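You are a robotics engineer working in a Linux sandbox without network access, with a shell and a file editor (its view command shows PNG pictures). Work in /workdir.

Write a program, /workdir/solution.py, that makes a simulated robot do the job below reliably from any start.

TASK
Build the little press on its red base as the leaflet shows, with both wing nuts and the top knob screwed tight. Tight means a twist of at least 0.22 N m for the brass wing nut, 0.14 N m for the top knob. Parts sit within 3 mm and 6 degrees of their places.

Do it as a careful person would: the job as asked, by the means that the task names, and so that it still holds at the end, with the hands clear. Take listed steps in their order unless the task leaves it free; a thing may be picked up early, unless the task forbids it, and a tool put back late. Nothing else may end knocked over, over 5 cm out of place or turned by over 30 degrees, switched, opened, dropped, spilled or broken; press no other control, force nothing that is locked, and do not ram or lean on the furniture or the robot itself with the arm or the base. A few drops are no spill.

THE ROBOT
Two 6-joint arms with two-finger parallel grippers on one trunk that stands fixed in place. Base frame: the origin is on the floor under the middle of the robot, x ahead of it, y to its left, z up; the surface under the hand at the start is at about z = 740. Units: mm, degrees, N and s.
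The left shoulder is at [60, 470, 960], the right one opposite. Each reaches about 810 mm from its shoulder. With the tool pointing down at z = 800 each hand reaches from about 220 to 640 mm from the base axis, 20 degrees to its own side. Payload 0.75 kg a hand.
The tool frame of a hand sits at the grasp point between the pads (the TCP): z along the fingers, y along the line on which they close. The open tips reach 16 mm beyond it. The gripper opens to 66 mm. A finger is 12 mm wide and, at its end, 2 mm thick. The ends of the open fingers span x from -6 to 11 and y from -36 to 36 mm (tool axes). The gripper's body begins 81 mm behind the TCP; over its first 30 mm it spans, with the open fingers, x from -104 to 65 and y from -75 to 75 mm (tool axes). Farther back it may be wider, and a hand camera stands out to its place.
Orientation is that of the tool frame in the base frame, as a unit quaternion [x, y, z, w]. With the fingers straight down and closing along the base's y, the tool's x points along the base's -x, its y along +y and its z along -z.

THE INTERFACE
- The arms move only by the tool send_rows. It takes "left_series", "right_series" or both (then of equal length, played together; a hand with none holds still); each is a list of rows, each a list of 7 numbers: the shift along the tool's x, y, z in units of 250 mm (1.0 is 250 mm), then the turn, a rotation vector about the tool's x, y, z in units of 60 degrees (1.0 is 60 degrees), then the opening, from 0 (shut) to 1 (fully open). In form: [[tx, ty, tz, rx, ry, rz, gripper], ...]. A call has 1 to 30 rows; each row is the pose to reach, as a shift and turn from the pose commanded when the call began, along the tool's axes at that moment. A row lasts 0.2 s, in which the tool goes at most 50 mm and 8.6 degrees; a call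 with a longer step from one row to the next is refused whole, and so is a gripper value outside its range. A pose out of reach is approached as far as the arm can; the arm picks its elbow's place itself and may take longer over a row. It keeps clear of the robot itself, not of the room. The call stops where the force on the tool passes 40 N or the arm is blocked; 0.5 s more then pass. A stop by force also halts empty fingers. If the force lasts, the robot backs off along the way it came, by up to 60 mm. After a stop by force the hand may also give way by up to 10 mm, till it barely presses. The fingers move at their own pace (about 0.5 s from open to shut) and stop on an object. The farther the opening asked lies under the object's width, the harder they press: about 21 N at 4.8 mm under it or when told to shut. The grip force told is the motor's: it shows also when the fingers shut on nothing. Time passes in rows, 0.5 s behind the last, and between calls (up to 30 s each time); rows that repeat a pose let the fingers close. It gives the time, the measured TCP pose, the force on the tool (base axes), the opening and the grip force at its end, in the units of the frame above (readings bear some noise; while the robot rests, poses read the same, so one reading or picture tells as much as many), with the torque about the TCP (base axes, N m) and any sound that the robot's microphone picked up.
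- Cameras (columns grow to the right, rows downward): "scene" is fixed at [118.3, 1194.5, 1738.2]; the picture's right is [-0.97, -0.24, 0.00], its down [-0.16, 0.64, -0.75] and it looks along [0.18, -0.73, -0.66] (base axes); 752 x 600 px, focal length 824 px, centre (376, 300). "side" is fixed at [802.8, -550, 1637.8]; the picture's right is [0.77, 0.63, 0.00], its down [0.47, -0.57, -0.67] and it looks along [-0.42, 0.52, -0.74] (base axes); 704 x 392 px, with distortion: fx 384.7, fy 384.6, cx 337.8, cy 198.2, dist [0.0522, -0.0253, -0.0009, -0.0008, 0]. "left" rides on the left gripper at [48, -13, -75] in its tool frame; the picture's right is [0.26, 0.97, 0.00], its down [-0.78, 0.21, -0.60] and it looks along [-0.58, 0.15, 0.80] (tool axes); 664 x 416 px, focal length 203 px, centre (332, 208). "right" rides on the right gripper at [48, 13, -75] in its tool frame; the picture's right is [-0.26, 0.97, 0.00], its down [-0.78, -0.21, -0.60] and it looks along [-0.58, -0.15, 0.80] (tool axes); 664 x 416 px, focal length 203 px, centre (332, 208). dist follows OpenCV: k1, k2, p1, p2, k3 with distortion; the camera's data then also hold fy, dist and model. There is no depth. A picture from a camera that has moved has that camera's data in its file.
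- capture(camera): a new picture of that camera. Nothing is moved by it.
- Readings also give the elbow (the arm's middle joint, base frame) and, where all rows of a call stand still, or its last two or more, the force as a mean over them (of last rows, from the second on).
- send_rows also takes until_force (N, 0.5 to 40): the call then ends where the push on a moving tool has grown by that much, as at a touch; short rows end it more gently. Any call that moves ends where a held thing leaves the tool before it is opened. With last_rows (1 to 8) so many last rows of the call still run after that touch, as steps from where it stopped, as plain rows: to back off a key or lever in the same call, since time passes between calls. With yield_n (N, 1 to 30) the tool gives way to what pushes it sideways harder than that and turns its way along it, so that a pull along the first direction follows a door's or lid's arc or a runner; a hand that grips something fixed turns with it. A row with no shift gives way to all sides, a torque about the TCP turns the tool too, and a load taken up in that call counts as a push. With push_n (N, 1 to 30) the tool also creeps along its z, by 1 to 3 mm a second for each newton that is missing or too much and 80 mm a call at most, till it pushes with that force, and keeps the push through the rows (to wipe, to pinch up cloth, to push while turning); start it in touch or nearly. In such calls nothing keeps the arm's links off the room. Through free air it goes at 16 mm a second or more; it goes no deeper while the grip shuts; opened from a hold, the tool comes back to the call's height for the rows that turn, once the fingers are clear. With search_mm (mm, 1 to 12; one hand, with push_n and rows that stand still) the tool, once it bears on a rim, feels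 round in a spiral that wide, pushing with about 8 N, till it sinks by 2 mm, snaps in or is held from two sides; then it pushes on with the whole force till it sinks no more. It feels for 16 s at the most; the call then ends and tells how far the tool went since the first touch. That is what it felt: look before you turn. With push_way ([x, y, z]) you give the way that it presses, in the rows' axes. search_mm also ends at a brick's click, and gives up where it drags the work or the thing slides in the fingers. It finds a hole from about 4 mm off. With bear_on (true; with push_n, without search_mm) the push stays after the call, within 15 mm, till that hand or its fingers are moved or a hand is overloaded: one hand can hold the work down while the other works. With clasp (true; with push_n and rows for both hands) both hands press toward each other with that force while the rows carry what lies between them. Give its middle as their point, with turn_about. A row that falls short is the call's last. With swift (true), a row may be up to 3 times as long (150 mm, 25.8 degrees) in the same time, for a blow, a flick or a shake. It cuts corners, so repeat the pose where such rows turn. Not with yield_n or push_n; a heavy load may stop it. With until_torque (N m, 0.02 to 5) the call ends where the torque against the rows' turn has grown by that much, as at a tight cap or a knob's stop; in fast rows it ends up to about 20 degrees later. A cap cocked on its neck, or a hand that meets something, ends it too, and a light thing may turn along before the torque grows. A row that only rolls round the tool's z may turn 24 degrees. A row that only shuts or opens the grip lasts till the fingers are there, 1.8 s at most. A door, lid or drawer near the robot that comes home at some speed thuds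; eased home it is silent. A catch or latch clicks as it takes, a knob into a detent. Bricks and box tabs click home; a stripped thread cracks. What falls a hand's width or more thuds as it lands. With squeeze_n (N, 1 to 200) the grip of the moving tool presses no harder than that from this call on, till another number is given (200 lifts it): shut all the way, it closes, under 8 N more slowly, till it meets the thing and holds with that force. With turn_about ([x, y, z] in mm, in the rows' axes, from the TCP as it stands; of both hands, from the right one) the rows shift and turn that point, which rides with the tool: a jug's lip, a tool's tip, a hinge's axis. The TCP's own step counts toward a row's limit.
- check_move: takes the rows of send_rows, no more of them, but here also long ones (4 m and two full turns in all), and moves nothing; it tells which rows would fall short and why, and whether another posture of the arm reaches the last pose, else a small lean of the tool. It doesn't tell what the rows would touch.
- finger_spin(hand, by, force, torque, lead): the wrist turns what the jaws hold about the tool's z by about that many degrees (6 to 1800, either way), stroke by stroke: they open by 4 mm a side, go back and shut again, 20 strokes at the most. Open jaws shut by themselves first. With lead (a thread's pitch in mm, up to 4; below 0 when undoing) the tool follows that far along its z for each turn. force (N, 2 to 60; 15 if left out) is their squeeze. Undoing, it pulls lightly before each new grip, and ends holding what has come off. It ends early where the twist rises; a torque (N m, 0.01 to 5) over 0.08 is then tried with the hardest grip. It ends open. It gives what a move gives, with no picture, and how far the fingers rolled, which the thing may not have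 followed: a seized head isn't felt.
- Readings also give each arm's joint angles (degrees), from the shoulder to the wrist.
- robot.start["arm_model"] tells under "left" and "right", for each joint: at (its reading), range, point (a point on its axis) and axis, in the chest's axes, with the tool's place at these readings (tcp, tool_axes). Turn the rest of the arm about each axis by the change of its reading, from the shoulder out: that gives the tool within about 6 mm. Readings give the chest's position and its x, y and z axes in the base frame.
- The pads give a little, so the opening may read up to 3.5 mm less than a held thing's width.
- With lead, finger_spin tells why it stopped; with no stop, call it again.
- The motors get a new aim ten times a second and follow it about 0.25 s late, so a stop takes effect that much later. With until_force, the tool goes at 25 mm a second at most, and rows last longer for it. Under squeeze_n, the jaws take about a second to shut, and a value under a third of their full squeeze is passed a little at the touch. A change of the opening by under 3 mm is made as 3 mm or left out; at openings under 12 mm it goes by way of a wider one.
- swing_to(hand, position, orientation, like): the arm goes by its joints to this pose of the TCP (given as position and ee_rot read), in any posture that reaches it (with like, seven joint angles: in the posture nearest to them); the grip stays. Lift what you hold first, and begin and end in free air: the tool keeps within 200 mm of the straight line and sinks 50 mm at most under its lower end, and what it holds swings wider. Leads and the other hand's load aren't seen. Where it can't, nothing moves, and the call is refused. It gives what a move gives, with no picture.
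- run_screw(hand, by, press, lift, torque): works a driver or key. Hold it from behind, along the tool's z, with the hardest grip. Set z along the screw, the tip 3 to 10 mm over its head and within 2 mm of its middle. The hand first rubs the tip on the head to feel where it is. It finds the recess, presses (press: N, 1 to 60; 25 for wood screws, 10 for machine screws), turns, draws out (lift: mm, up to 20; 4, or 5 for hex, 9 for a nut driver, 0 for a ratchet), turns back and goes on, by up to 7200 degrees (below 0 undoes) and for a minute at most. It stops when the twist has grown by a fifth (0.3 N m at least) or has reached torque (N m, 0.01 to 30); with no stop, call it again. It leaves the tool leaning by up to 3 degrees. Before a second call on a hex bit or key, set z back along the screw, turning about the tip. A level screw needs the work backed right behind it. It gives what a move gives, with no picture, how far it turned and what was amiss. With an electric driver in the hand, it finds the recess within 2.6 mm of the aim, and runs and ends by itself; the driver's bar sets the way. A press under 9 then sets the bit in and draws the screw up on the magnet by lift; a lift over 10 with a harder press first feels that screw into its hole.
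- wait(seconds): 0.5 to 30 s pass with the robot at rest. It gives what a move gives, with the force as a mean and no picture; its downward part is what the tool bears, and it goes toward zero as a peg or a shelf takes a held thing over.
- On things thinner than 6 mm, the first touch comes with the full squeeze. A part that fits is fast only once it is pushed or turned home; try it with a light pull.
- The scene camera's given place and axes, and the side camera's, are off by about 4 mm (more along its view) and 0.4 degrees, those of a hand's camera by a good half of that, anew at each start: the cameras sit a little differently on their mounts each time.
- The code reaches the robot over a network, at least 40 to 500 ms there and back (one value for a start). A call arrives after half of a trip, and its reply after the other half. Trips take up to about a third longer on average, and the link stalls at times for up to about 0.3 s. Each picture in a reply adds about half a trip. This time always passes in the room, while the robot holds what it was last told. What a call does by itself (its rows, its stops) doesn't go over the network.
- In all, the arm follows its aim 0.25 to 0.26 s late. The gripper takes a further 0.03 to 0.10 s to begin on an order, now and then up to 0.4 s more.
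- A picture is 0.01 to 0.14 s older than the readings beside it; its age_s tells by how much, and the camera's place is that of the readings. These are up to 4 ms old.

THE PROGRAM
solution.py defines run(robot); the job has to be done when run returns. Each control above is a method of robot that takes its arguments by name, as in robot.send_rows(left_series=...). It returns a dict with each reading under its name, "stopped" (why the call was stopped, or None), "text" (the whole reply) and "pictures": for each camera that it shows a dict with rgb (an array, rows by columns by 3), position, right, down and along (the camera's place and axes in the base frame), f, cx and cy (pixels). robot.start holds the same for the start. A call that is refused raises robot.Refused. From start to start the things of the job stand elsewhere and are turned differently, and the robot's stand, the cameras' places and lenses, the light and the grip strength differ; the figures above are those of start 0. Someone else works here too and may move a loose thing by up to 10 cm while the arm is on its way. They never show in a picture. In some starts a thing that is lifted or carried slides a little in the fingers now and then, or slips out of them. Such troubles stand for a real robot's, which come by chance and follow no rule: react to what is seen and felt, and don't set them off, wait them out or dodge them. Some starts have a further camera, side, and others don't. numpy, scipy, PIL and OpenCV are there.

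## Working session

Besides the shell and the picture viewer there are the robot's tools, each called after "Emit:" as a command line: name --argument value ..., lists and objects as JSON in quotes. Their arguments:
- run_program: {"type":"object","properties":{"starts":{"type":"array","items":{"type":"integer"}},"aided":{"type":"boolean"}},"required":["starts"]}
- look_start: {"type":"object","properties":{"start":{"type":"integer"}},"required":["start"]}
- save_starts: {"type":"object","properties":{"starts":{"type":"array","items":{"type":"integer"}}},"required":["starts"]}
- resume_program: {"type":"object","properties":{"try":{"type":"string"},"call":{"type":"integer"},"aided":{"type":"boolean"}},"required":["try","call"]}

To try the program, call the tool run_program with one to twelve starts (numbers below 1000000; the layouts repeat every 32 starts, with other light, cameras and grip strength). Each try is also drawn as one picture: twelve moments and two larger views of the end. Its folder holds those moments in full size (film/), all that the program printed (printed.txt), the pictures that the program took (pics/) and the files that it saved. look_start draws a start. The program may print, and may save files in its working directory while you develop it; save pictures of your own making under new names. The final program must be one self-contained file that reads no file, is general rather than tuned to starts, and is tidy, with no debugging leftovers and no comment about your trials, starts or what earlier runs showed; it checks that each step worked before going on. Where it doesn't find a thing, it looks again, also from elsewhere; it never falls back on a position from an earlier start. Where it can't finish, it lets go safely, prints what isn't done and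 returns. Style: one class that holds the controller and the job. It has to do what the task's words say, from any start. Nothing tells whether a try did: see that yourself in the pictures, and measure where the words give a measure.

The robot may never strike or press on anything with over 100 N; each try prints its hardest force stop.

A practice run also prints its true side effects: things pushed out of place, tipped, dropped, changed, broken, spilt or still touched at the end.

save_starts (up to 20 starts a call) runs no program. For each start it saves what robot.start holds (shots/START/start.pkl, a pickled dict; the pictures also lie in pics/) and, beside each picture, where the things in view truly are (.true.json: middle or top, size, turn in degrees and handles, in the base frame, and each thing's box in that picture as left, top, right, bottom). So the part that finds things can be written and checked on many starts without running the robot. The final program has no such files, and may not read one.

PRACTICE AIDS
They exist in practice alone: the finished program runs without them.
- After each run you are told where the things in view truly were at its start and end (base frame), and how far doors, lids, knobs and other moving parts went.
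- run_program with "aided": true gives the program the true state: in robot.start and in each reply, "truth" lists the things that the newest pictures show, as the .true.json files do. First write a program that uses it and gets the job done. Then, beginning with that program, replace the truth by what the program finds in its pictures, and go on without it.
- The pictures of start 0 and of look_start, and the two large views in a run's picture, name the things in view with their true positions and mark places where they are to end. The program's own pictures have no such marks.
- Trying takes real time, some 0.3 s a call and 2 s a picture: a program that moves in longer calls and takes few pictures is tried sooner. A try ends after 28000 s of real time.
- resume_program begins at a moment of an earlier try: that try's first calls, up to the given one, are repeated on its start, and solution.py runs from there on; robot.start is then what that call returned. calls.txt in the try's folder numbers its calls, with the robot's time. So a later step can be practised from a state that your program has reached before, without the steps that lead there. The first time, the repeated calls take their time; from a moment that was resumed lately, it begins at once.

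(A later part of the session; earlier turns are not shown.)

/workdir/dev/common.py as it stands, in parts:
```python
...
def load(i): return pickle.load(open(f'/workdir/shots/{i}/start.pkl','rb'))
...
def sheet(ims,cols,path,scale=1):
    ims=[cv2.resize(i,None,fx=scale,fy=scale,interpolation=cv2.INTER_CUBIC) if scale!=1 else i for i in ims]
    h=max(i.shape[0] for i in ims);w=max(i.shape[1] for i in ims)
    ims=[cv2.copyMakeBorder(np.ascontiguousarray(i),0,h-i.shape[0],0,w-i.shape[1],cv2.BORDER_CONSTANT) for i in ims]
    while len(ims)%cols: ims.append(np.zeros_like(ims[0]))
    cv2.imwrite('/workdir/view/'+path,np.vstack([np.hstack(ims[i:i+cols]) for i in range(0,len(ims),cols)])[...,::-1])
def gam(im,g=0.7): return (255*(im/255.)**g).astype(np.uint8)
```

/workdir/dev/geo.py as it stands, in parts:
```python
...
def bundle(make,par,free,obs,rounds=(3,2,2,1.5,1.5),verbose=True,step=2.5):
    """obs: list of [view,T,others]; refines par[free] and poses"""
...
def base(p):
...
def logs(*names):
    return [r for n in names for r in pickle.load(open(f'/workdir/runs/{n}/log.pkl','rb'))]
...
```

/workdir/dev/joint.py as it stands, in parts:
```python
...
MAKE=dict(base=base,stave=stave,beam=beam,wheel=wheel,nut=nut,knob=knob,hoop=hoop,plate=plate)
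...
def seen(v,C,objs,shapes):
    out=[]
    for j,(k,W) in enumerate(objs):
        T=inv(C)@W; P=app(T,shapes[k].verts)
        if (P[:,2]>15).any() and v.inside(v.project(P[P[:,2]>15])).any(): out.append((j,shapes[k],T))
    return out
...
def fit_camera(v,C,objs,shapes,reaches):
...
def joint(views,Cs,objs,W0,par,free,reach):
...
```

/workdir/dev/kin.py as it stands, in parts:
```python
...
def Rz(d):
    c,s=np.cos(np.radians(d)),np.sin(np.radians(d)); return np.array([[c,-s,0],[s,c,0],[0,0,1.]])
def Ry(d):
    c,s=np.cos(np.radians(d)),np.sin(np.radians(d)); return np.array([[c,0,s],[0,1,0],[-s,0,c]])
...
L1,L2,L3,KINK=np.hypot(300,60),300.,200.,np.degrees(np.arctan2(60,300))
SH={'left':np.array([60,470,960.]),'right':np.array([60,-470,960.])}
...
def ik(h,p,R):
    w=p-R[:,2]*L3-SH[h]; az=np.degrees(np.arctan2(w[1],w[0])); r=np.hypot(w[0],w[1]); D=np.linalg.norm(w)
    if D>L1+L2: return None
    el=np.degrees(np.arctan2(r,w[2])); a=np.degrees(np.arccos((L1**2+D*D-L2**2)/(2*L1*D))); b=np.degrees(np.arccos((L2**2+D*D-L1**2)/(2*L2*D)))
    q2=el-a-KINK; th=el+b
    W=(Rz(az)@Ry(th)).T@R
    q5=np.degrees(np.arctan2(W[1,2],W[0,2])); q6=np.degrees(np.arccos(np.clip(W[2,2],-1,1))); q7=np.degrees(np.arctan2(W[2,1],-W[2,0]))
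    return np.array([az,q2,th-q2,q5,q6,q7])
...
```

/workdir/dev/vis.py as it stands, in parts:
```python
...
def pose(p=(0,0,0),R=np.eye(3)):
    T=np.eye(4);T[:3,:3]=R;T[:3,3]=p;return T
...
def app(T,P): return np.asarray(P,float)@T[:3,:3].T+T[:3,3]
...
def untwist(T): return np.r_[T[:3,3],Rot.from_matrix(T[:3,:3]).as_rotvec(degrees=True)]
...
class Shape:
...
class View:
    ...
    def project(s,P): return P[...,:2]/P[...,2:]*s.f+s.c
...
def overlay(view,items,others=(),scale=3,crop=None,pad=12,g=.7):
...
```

```bash
cd /workdir/dev && cat > t7.py <<'EOF'
from joint import *
from kin import *
V,Cs,objs,par=pickle.load(open('joint1.pkl','rb'))
shapes={k:Shape(MAKE[k](par[k]),2) for k in MAKE}
for i,(v,C) in enumerate(zip(V,Cs)):
    C2,q,H=fit_camera(v,C,objs,shapes,(2,)); h=v.r['cam']; sd=np.sqrt(np.diag(np.linalg.inv(H)))
    Rc=np.array([[.2563,-.7756,-.5769],[.9666,.2056,.153],[0,-.5968,.8024]]) if h=='left' else np.array([[-.2563,-.7756,-.5769],[.9666,-.2056,-.153],[0,-.5968,.8024]])
    M=pose([47.6,-12.5 if h=='left' else 12.5,-75],Rot.from_matrix(Rc).as_matrix())
    Tr=v.T@inv(M); Tt=C@inv(M); qq=ik(h,Tr[:3,3]-0,Tr[:3,:3])
    if qq is None: continue
    A=Rz(qq[0]); e=Rot.from_matrix(Tt[:3,:3]@Tr[:3,:3].T).as_rotvec(degrees=True)
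    print(i,h[0],v.r['tag'][:5],round(q,2),qq.round(0),'arm: dp',(A.T@(Tt[:3,3]-Tr[:3,3])).round(1),'dr',(A.T@e).round(1),'sd',sd[:3].max().round(1))
def ov(i,name):
    v,C=V[i],Cs[i]; S=seen(v,C,objs,shapes); j,sh,T=min([s for s in S if objs[s[0]][0]==name],key=lambda s:np.linalg.norm(s[2][:3,3]))
    return overlay(v,[(sh,T)],scale=400,pad=6)
sheet([ov(i,'stave') for i in (9,10,11,12,13)]+[ov(23,'beam'),ov(24,'beam'),ov(-1,'beam'),ov(-3,'knob'),ov(8,'plate')],5,'a.png')
EOF
python3 t7.py
```

```text
0 l base 0.62 [-51.  27.  71.   0.  83.  -2.] arm: dp [ 0.8 -2.3  3.8] dr [-3.8 -1.   2.5] sd 0.5
1 l base 0.59 [-43.  38.  51.   0.  91.  97.] arm: dp [-2.6 -3.2  2.9] dr [-3.9 -0.8  2.1] sd 0.5
2 l base 0.58 [-53.  -4. 123.   2.  37.  -4.] arm: dp [0.3 0.1 5.1] dr [-3.8 -1.   3.7] sd 0.5
3 l base 0.6 [-69.  24.  85.  21.  65. -77.] arm: dp [-2.3 -0.7  2. ] dr [-3.6 -1.2  3. ] sd 0.3
4 l base 0.49 [-24.  21. 100. -35.  58.  94.] arm: dp [ 3.8  1.7 10.3] dr [-3.3 -0.1  3.9] sd 0.4
5 l stud 0.31 [ -55.   10.  126.  100.   29. -123.] arm: dp [-2.4  4.1  5.9] dr [-1.  -0.4  3.6] sd 0.3
6 l stud 0.57 [-24.  18. 109. -65.  51. 110.] arm: dp [ 6.4  7.7 10.1] dr [-3.3  0.3  4.1] sd 0.3
7 l base 0.63 [-50.  47.  61.  -0.  72. -50.] arm: dp [1.1 0.5 3.6] dr [-3.4 -0.9  3.2] sd 0.3
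8 l base 0.28 [-47.  53.  52.  -0.  75. -48.] arm: dp [ 3.8 -2.3  3.5] dr [-1.5  0.5  1.2] sd 0.4
9 l plate 0.51 [-23.  34.  94.  -0.  52. -23.] arm: dp [1.4 1.2 2. ] dr [-3.4 -1.   4.6] sd 1.1
10 l stave 0.63 [ 17.  -5. 140.  -1.  46.   8.] arm: dp [ 3.1 -1.9  2.2] dr [-2.3 -1.   4.2] sd 1.4
11 l stave 0.65 [ 17.  -6. 139.  -1.  46. -82.] arm: dp [ 0.1  2.5 -2.4] dr [-3.  -2.   3.6] sd 2.4
12 l stave 0.63 [ -23.   -7.  161.   71.   42. -141.] arm: dp [-10.7   1.2  -0.5] dr [-2.3 -1.3  4.1] sd 1.2
13 l stave 0.54 [ -21.   14.  134.   41.   66. -150.] arm: dp [-11.   -1.5  -2.3] dr [-2.5 -2.2  3.9] sd 1.3
14 l stave 0.53 [-21.  30. 108. -79.  30. 112.] arm: dp [ 4.3 10.6  7.6] dr [-2.8  0.1  4.6] sd 0.3
15 l finge 0.91 [ -3.  28. 103.  -1.  50.  -2.] arm: dp [7.6 1.6 1.2] dr [-2.9 -0.8  2.4] sd 3.6
16 l finge 0.92 [ -3.  28. 103.  -1.  50.  -3.] arm: dp [9.7 1.8 1.4] dr [-2.9 -0.6  1.7] sd 3.5
17 l finge 0.91 [ -3.  28. 103.  -1.  50.  -3.] arm: dp [7.7 1.9 1. ] dr [-2.9 -0.7  2.4] sd 3.5
18 l finge 0.92 [ -3.  28. 103.  -1.  50.  -3.] arm: dp [6.3 2.  1.3] dr [-2.8 -0.7  2.9] sd 3.5
19 l finge 0.92 [ -3.  28. 103.  -1.  50.  -3.] arm: dp [7.7 2.  1.3] dr [-2.9 -0.6  2.4] sd 3.5
20 r hoop 0.53 [ 29.   4. 125.   1.  50.  28.] arm: dp [ 0.1 -1.3  5.2] dr [ 2.   0.1 -2.9] sd 0.5
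21 r nut 0.49 [46. 36. 90.  1. 53.  1.] arm: dp [0.8 0.6 0.4] dr [ 1.6 -0.8 -2.9] sd 0.2
22 r nut 0.52 [ 47.  36.  90.   0.  53. -88.] arm: dp [2.7 3.3 0.3] dr [ 1.6 -1.1 -3.1] sd 0.2
23 r nut 0.55 [  27.   35.  110.   72.   46. -132.] arm: dp [ 6.9 -5.7  2.2] dr [ 1.1 -0.2 -3.8] sd 0.3
24 r spind 0.51 [20. 54. 36.  1. 90. 16.] arm: dp [-1.5 -0.4  0.6] dr [ 1.9 -1.  -1.5] sd 0.6
25 r spind 0.47 [ 16.  49.  46.  10.  83. -75.] arm: dp [1.6 0.  2.4] dr [ 2.4 -1.1 -1.9] sd 0.4
26 r base 0.49 [61. 20. 90. -5. 51. 13.] arm: dp [0.1 1.1 2.2] dr [ 2.4 -0.8 -2.3] sd 0.4
27 r base 0.45 [ 80.  45.  53. -31.  77.  86.] arm: dp [-2.8  3.  -3.2] dr [ 2.9 -0.5 -1.5] sd 0.5
28 r base 0.54 [ 35.  27.  85.  33.  58. -81.] arm: dp [ 3.9 -0.2  4.9] dr [ 1.9 -0.5 -2.7] sd 0.4
29 r base 0.49 [  66.   13.  128. -116.   12.  128.] arm: dp [-3.4 -3.2 -0.2] dr [ 2.3 -0.1 -3. ] sd 0.2
30 l base 0.64 [-51.  30.  63.   0.  87.  -1.] arm: dp [ 1.  -1.2  4.2] dr [-4.  -0.9  2.2] sd 0.5
31 l base 0.62 [-50.  36.  63.   0.  80.  -0.] arm: dp [ 1.2 -1.3  3.6] dr [-3.8 -1.   2.7] sd 0.3
32 l base 0.65 [-52.  39.  60.   0.  82. -41.] arm: dp [0.6 0.  3.5] dr [-3.7 -1.   2.6] sd 0.3
33 l base 0.65 [-50.  46.  60.   0.  75. -49.] arm: dp [0.9 0.2 3.7] dr [-3.5 -1.1  3. ] sd 0.3
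34 l base 0.62 [-49.  50.  60.  -0.  72. -49.] arm: dp [0.9 0.5 3.4] dr [-3.4 -1.   3.2] sd 0.2
35 l base 0.64 [-54.  39.  51.   0.  91. -54.] arm: dp [-0.2  0.1  3.6] dr [-3.6 -1.   2.1] sd 0.4
36 l base 0.58 [-48.  36.  63.   0.  83.  41.] arm: dp [ 0.8 -3.1  3.7] dr [-3.9 -0.8  2.6] sd 0.4
37 l leafl 0.64 [-36.  53.  12.   2. 110. -29.] arm: dp [1.2 1.1 3.1] dr [-3.5 -1.   0.8] sd 0.7
38 l plate 0.38 [-38.  -5. 131.  -5.  29.  -1.] arm: dp [ 6.4  1.3 11.4] dr [-2.7  1.1  3.7] sd 0.5
39 l stave 0.36 [ -6. -38. 135.  -0.  92. -21.] arm: dp [10.8 -6.3 -9. ] dr [-1.8  0.5  1.6] sd 1.9
40 l stave 0.57 [  -5.  -39.  136.    0.   92. -110.] arm: dp [-1.4 -1.5  0.4] dr [-3.8 -1.   1.9] sd 4.6
41 l stave 0.59 [-53. -22. 125.  -6.  84. -28.] arm: dp [ 2.4 -6.7  4.6] dr [-3.4 -0.8  2.8] sd 0.8
42 l stave 0.61 [-38.  14.  98. -24.  45.  34.] arm: dp [2.  2.7 7.9] dr [-3.9 -0.6  3.4] sd 0.4
43 r hoop 0.5 [ 26.  10. 123.   1.  46.  26.] arm: dp [-0.4 -4.4 -0.3] dr [ 1.8 -1.  -2.4] sd 0.4
44 r nut 0.5 [46. 37. 89.  0. 55.  2.] arm: dp [0.4 0.4 0.2] dr [ 1.6 -0.8 -2.9] sd 0.2
45 r nut 0.52 [ 35.  30. 110.  51.  32. -97.] arm: dp [ 4.7 -4.7  2.5] dr [ 1.3 -0.5 -3.6] sd 0.3
46 r wheel 0.49 [41. 53. 55.  0. 71. -4.] arm: dp [-0.1  0.6  0.2] dr [ 1.9 -0.9 -2.4] sd 0.2
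47 r knob 0.57 [ 27.  45.  73.   1.  63. -18.] arm: dp [ 1.  -0.9  0.4] dr [ 1.7 -1.  -2.6] sd 0.2
48 r knob 0.52 [ 28.  28. 115. -51.   5.  59.] arm: dp [-1.7 -6.   1. ] dr [ 2.3 -0.7 -3. ] sd 0.4
49 r beam 0.53 [20. 52. 36.  1. 93. 16.] arm: dp [-2.  -3.2  0.3] dr [ 3.  -1.  -1.1] sd 0.9
50 r beam 0.6 [ 27.  24. 107. -51.  18.  68.] arm: dp [-3.7 -5.7  0.5] dr [ 2.5 -0.9 -2.5] sd 0.7Traceback (most recent call last):
  File "/workdir/dev/t7.py", line 16, in <module>
    sheet([ov(i,'stave') for i in (9,10,11,12,13)]+[ov(23,'beam'),ov(24,'beam'),ov(-1,'beam'),ov(-3,'knob'),ov(8,'plate')],5,'a.png')
                                                    ~~^^^^^^^^^^^
  File "/workdir/dev/t7.py", line 14, in ov
    v,C=V[i],Cs[i]; S=seen(v,C,objs,shapes); j,sh,T=min([s for s in S if objs[s[0]][0]==name],key=lambda s:np.linalg.norm(s[2][:3,3]))
                                                    ~~~^^^^^^^^^^^^^^^^^^^^^^^^^^^^^^^^^^^^^^^^^^^^^^^^^^^^^^^^^^^^^^^^^^^^^^^^^^^^^^^
ValueError: min() iterable argument is empty
```

View /workdir/view/a.png

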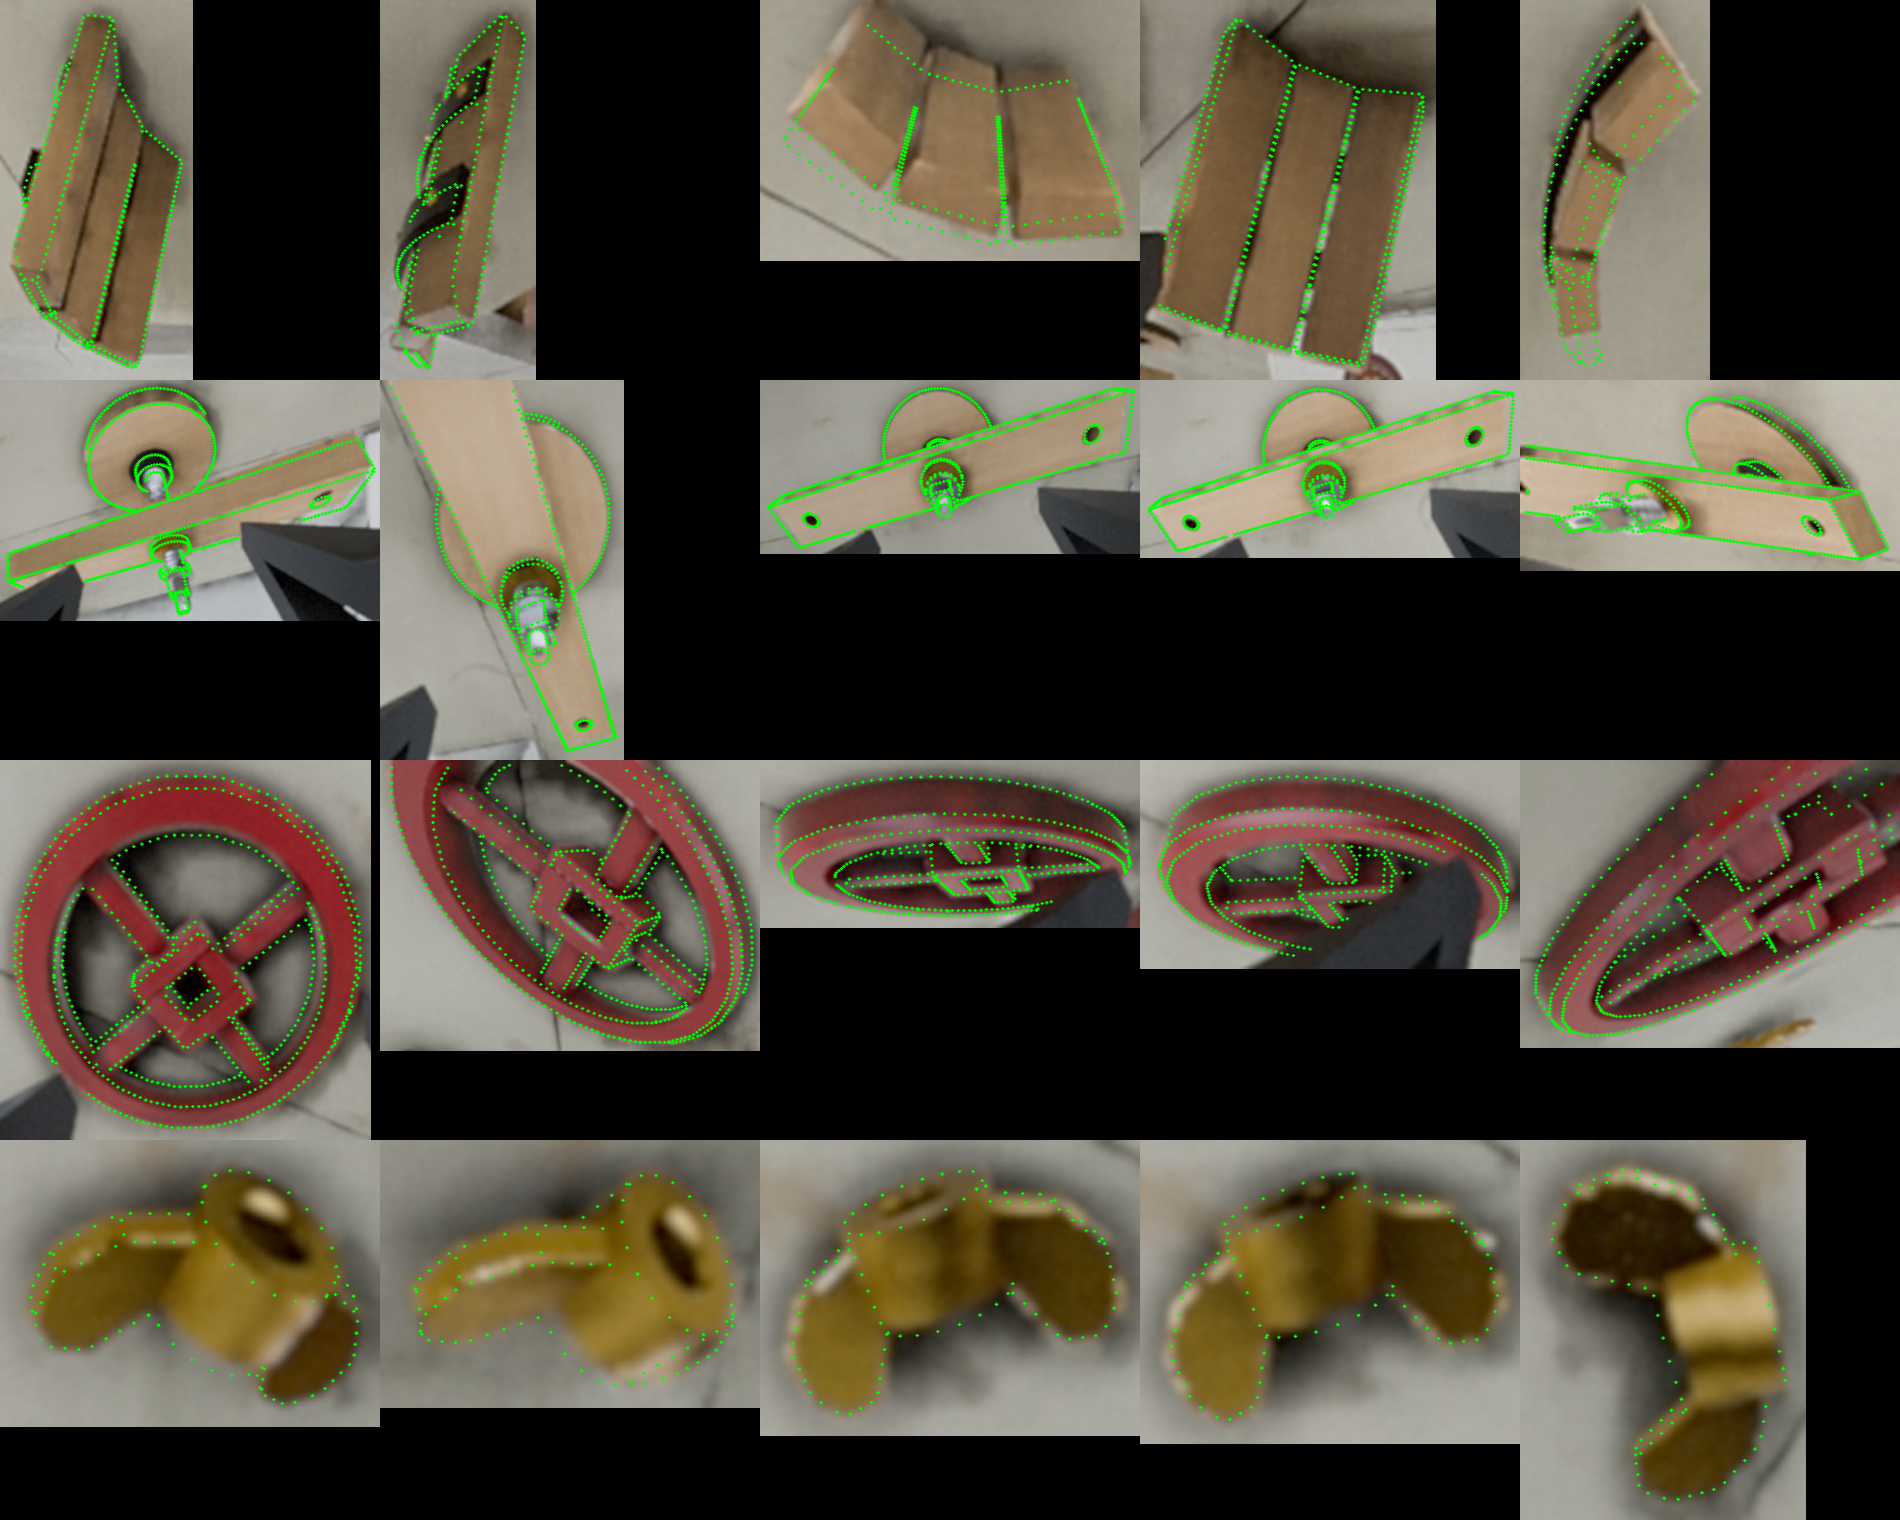

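```bash
cd /workdir/dev && cat > errfit.py <<'EOF'
from joint import *
from kin import *
def mount(h):
    s=1 if h=='left' else -1
    return pose([47.6,-12.5*s,-75],Rot.from_matrix([[.2563*s,-.7756,-.5769],[.9666,.2056*s,.153*s],[0,-.5968,.8024]]).as_matrix())
def frames(h,q):
    A=Rz(q[0]); U=A@Ry(q[1]+KINK); F=A@Ry(q[1]+q[2]); G=F@Rz(q[3]); Hh=G@Ry(q[4]); R=Hh@Rz(q[5])
    S=SH[h]; E=S+U[:,2]*L1; W=E+F[:,2]*L2; P=W+R[:,2]*L3
    return [pose(S),pose(S,A),pose(S,U),pose(E,F),pose(W,G),pose(W,Hh),pose(P,R)]
def basis(h,q,C):
    """twists in the camera frame"""
    Fr=frames(h,q); out={}
    for k,F in enumerate(Fr):
        T=inv(C)@F
        for a in range(3):
            out[f't{k}{"xyz"[a]}']=np.r_[T[:3,a],0,0,0]
            out[f'r{k}{"xyz"[a]}']=np.r_[np.cross(T[:3,3],T[:3,a])*np.pi/180,T[:3,a]]
    S,E,W,P=Fr[0][:3,3],Fr[3][:3,3],Fr[4][:3,3],Fr[6][:3,3]
    ms=[(.8,(S+E)/2),(1.,(E+W)/2),(.9,W+(P-W)*.4)]
    def tq(i,o,ax): return sum(np.cross(p-o,[0,0,-9.81*m])@ax for m,p in ms[i:])/1000
    t2=tq(0,S,Fr[1][:3,1]);t3=tq(1,E,Fr[1][:3,1]);t4=tq(2,W,Fr[3][:3,2]);t5=tq(2,W,Fr[4][:3,1])
    out['g2']=out['r2y']*t2/5;out['g3']=out['r3y']*t3/3;out['g4']=out['r4z']*t4;out['g5']=out['r5y']*t5
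    out['s2']=out['r2y']*np.sign(t2);out['s4']=out['r4z']*np.tanh(t4*20);out['s5']=out['r5y']*np.tanh(t5*20)
    for i,n in enumerate(['r1z','r2y','r3y','r4z','r5y','r6z']):
        out[f'k{i+1}']=out[n]*q[i]/90
    return out
def solve(D,names,prior=5.):
    H=np.diag([1/prior**2]*len(names));g=np.zeros(len(names))
    for B,e,W in D:
        A=np.array([B[n] for n in names]).T; H+=A.T@W@A; g+=A.T@W@e
    x=np.linalg.solve(H,g); r=[e-np.array([B[n] for n in names]).T@x for B,e,W in D]
    return x,np.array([a@W@a for a,(B,e,W) in zip(r,D)]),r
def greedy(D,names,n):
    names=list(names)
    x,c,r=solve(D,names); print('start',np.log1p(c/6).mean().round(3),dict(zip(names,x.round(2).tolist())))
    for k in range(n):
        sc=sorted((np.log1p(solve(D,names+[a])[1]/6).mean(),a) for a in D[0][0] if a not in names); names.append(sc[0][1])
        x,c,r=solve(D,names); print([(round(float(a),3),b) for a,b in sc[:3]])
    print(dict(zip(names,x.round(2).tolist())))
    return names,x,c,r
if __name__=='__main__':
    V,Cs,objs,par=pickle.load(open('joint1.pkl','rb'))
    shapes={k:Shape(MAKE[k](par[k]),2) for k in MAKE}; DD={'left':[],'right':[]}
    for i,(v,C) in enumerate(zip(V,Cs)):
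        C2,q,H=fit_camera(v,C,objs,shapes,(2,)); h=v.r['cam']; Tr=v.T@inv(mount(h)); qq=ik(h,Tr[:3,3],Tr[:3,:3])
        if qq is None or q<.44 or v.r['tag']=='fingers': continue
        W=np.linalg.inv(np.linalg.inv(H)+np.diag([.3,.3,.3,.08,.08,.08])**2)
        DD[h].append((basis(h,qq,v.T),untwist(inv(v.T)@C2),W))
    pickle.dump(DD,open('err0.pkl','wb'))
    for h,D in DD.items():
        names,x,c,r=greedy(D,['r1z','r2y','r3y','r4z','r5y','r6z','t6x','t6y','t6z'],6)
        print(np.sqrt(np.median(np.square(r),0)).round(2),c.round(0))
EOF
python3 errfit.py
```

```text
start 1.918 {'r1z': 1.25, 'r2y': -0.63, 'r3y': 0.46, 'r4z': -3.61, 'r5y': -0.53, 'r6z': -0.85, 't6x': -1.29, 't6y': -0.29, 't6z': -0.93}
[(1.246, 't1x'), (1.297, 't0y'), (1.509, 't5x')]
[(0.956, 't1y'), (0.956, 't2y'), (0.956, 't3y')]
[(0.837, 'r0y'), (0.891, 'r6x'), (0.901, 'r6y')]
[(0.719, 'r6y'), (0.806, 't0y'), (0.807, 't3x')]
[(0.665, 't0y'), (0.692, 'r0x'), (0.692, 'r6x')]
[(0.645, 'r6x'), (0.646, 't0x'), (0.647, 't3x')]
{'r1z': 1.03, 'r2y': -0.3, 'r3y': -0.23, 'r4z': -3.47, 'r5y': -0.49, 'r6z': -1.05, 't6x': -2.3, 't6y': -0.3, 't6z': -2.29, 't1x': -2.9, 't1y': 0.58, 'r0y': 0.42, 'r6y': -0.21, 't0y': 1.37, 'r6x': 0.06}
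[0.47 0.3  0.25 0.08 0.07 0.07] [ 1.  3.  2. 10. 19.  3.  3. 25. 16.  9.  5. 11.  2.  7.  1.  2.  2.  1.  2.  3. 16.  7.  7.  2.]
start 2.307 {'r1z': -0.57, 'r2y': -0.27, 'r3y': 0.28, 'r4z': 2.24, 'r5y': -0.57, 'r6z': 0.98, 't6x': 0.37, 't6y': -2.03, 't6z': -0.03}
[(1.559, 't0x'), (1.889, 't1x'), (2.059, 'r6x')]
[(1.36, 'r6x'), (1.398, 't0y'), (1.457, 'r2z')]
[(1.049, 't0y'), (1.269, 't1y'), (1.269, 't2y')]
[(1.038, 'r0y'), (1.039, 'r3x'), (1.04, 'g3')]
[(1.026, 'g3'), (1.031, 't1y'), (1.031, 't2y')]
[(1.02, 'k1'), (1.022, 'k3'), (1.022, 'k5')]
{'r1z': -0.55, 'r2y': 0.64, 'r3y': -0.69, 'r4z': 2.42, 'r5y': -0.54, 'r6z': 0.83, 't6x': -1.18, 't6y': -2.48, 't6z': -1.53, 't0x': -5.07, 'r6x': 0.27, 't0y': -3.43, 'r0y': -0.07, 'g3': -0.12, 'k1': -0.15}
[0.53 0.26 0.25 0.1  0.14 0.07] [101.   4.  15.   7.   9.   4.   3.  51.   9.   5. 127.   2.   1.   7.   4.  11.  14.   3.]
```

```bash
cd /workdir
cd dev && cat > t7.py <<'EOF'
from joint import *
V,Cs,objs,par=pickle.load(open('joint1.pkl','rb'))
shapes={k:Shape(MAKE[k](par[k]),3) for k in MAKE}
def ov(i,name,crop=None):
    v,C=V[i],Cs[i]; S=seen(v,C,objs,shapes); j,sh,T=min([s for s in S if objs[s[0]][0]==name],key=lambda s:np.linalg.norm(s[2][:3,3]))
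    if crop is not None:
        u=v.project(app(T,crop[:3])); crop=np.r_[u-crop[3],u+crop[3]].astype(int)
    return overlay(v,[(sh,T)],scale=480,pad=6,crop=crop)
sheet([ov(i,'stave') for i in (10,11,12,13)]+[ov(50,'beam',(0,0,92,32)),ov(25,'beam',(0,0,92,32)),ov(48,'knob'),ov(9,'plate')],4,'a.png')
EOF
python3 t7.py
```

```text
(no output)
```

View /workdir/view/a.png

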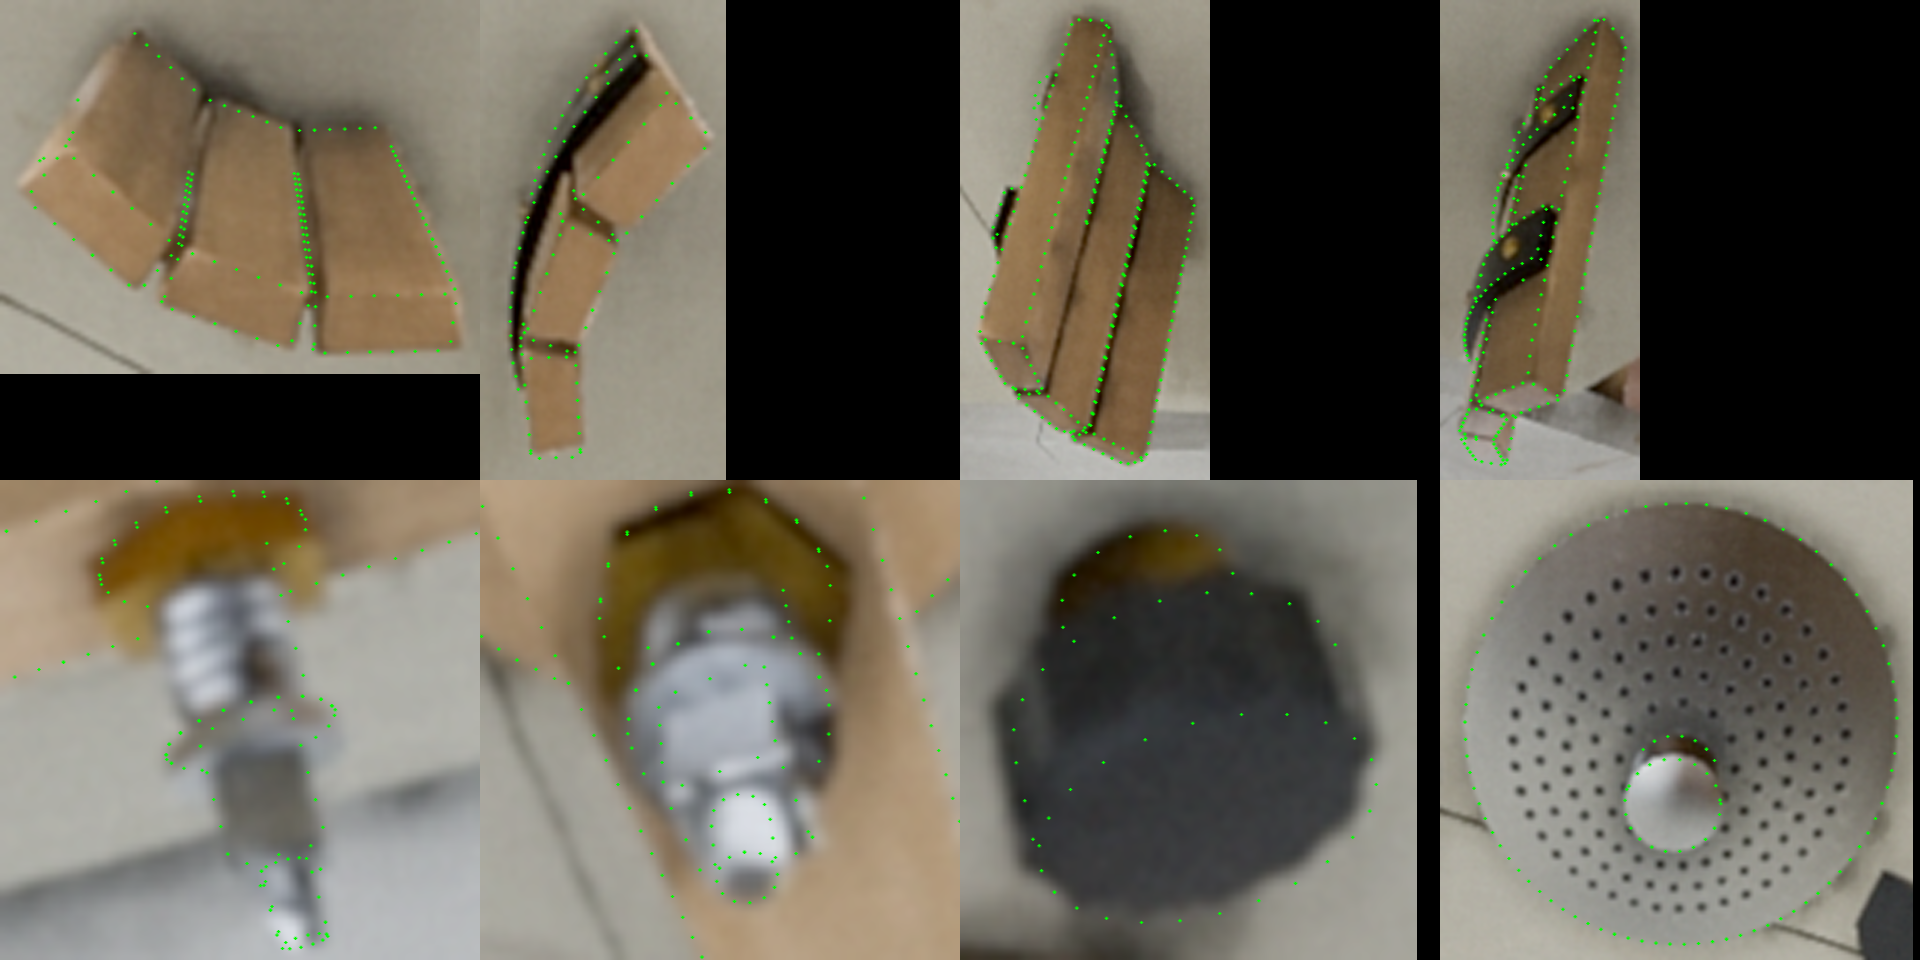

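```bash
cd /workdir/dev && python3 -c "
from geo import *
L=logs('005_start0')
ims=[]
for i in (18,20,22):
    print(L[i]['left_finger_gap'])
    im=cv2.resize(gam(L[i]['pictures']['left']['rgb'],.45)[100:],None,fx=2,fy=2,interpolation=cv2.INTER_CUBIC)
    im[::100,::5]=(255,0,0); im[::5,::100]=(255,0,0); ims.append(im)
sheet(ims,1,'a.png')
"
```

```text
65.9
20.0
0.0
```

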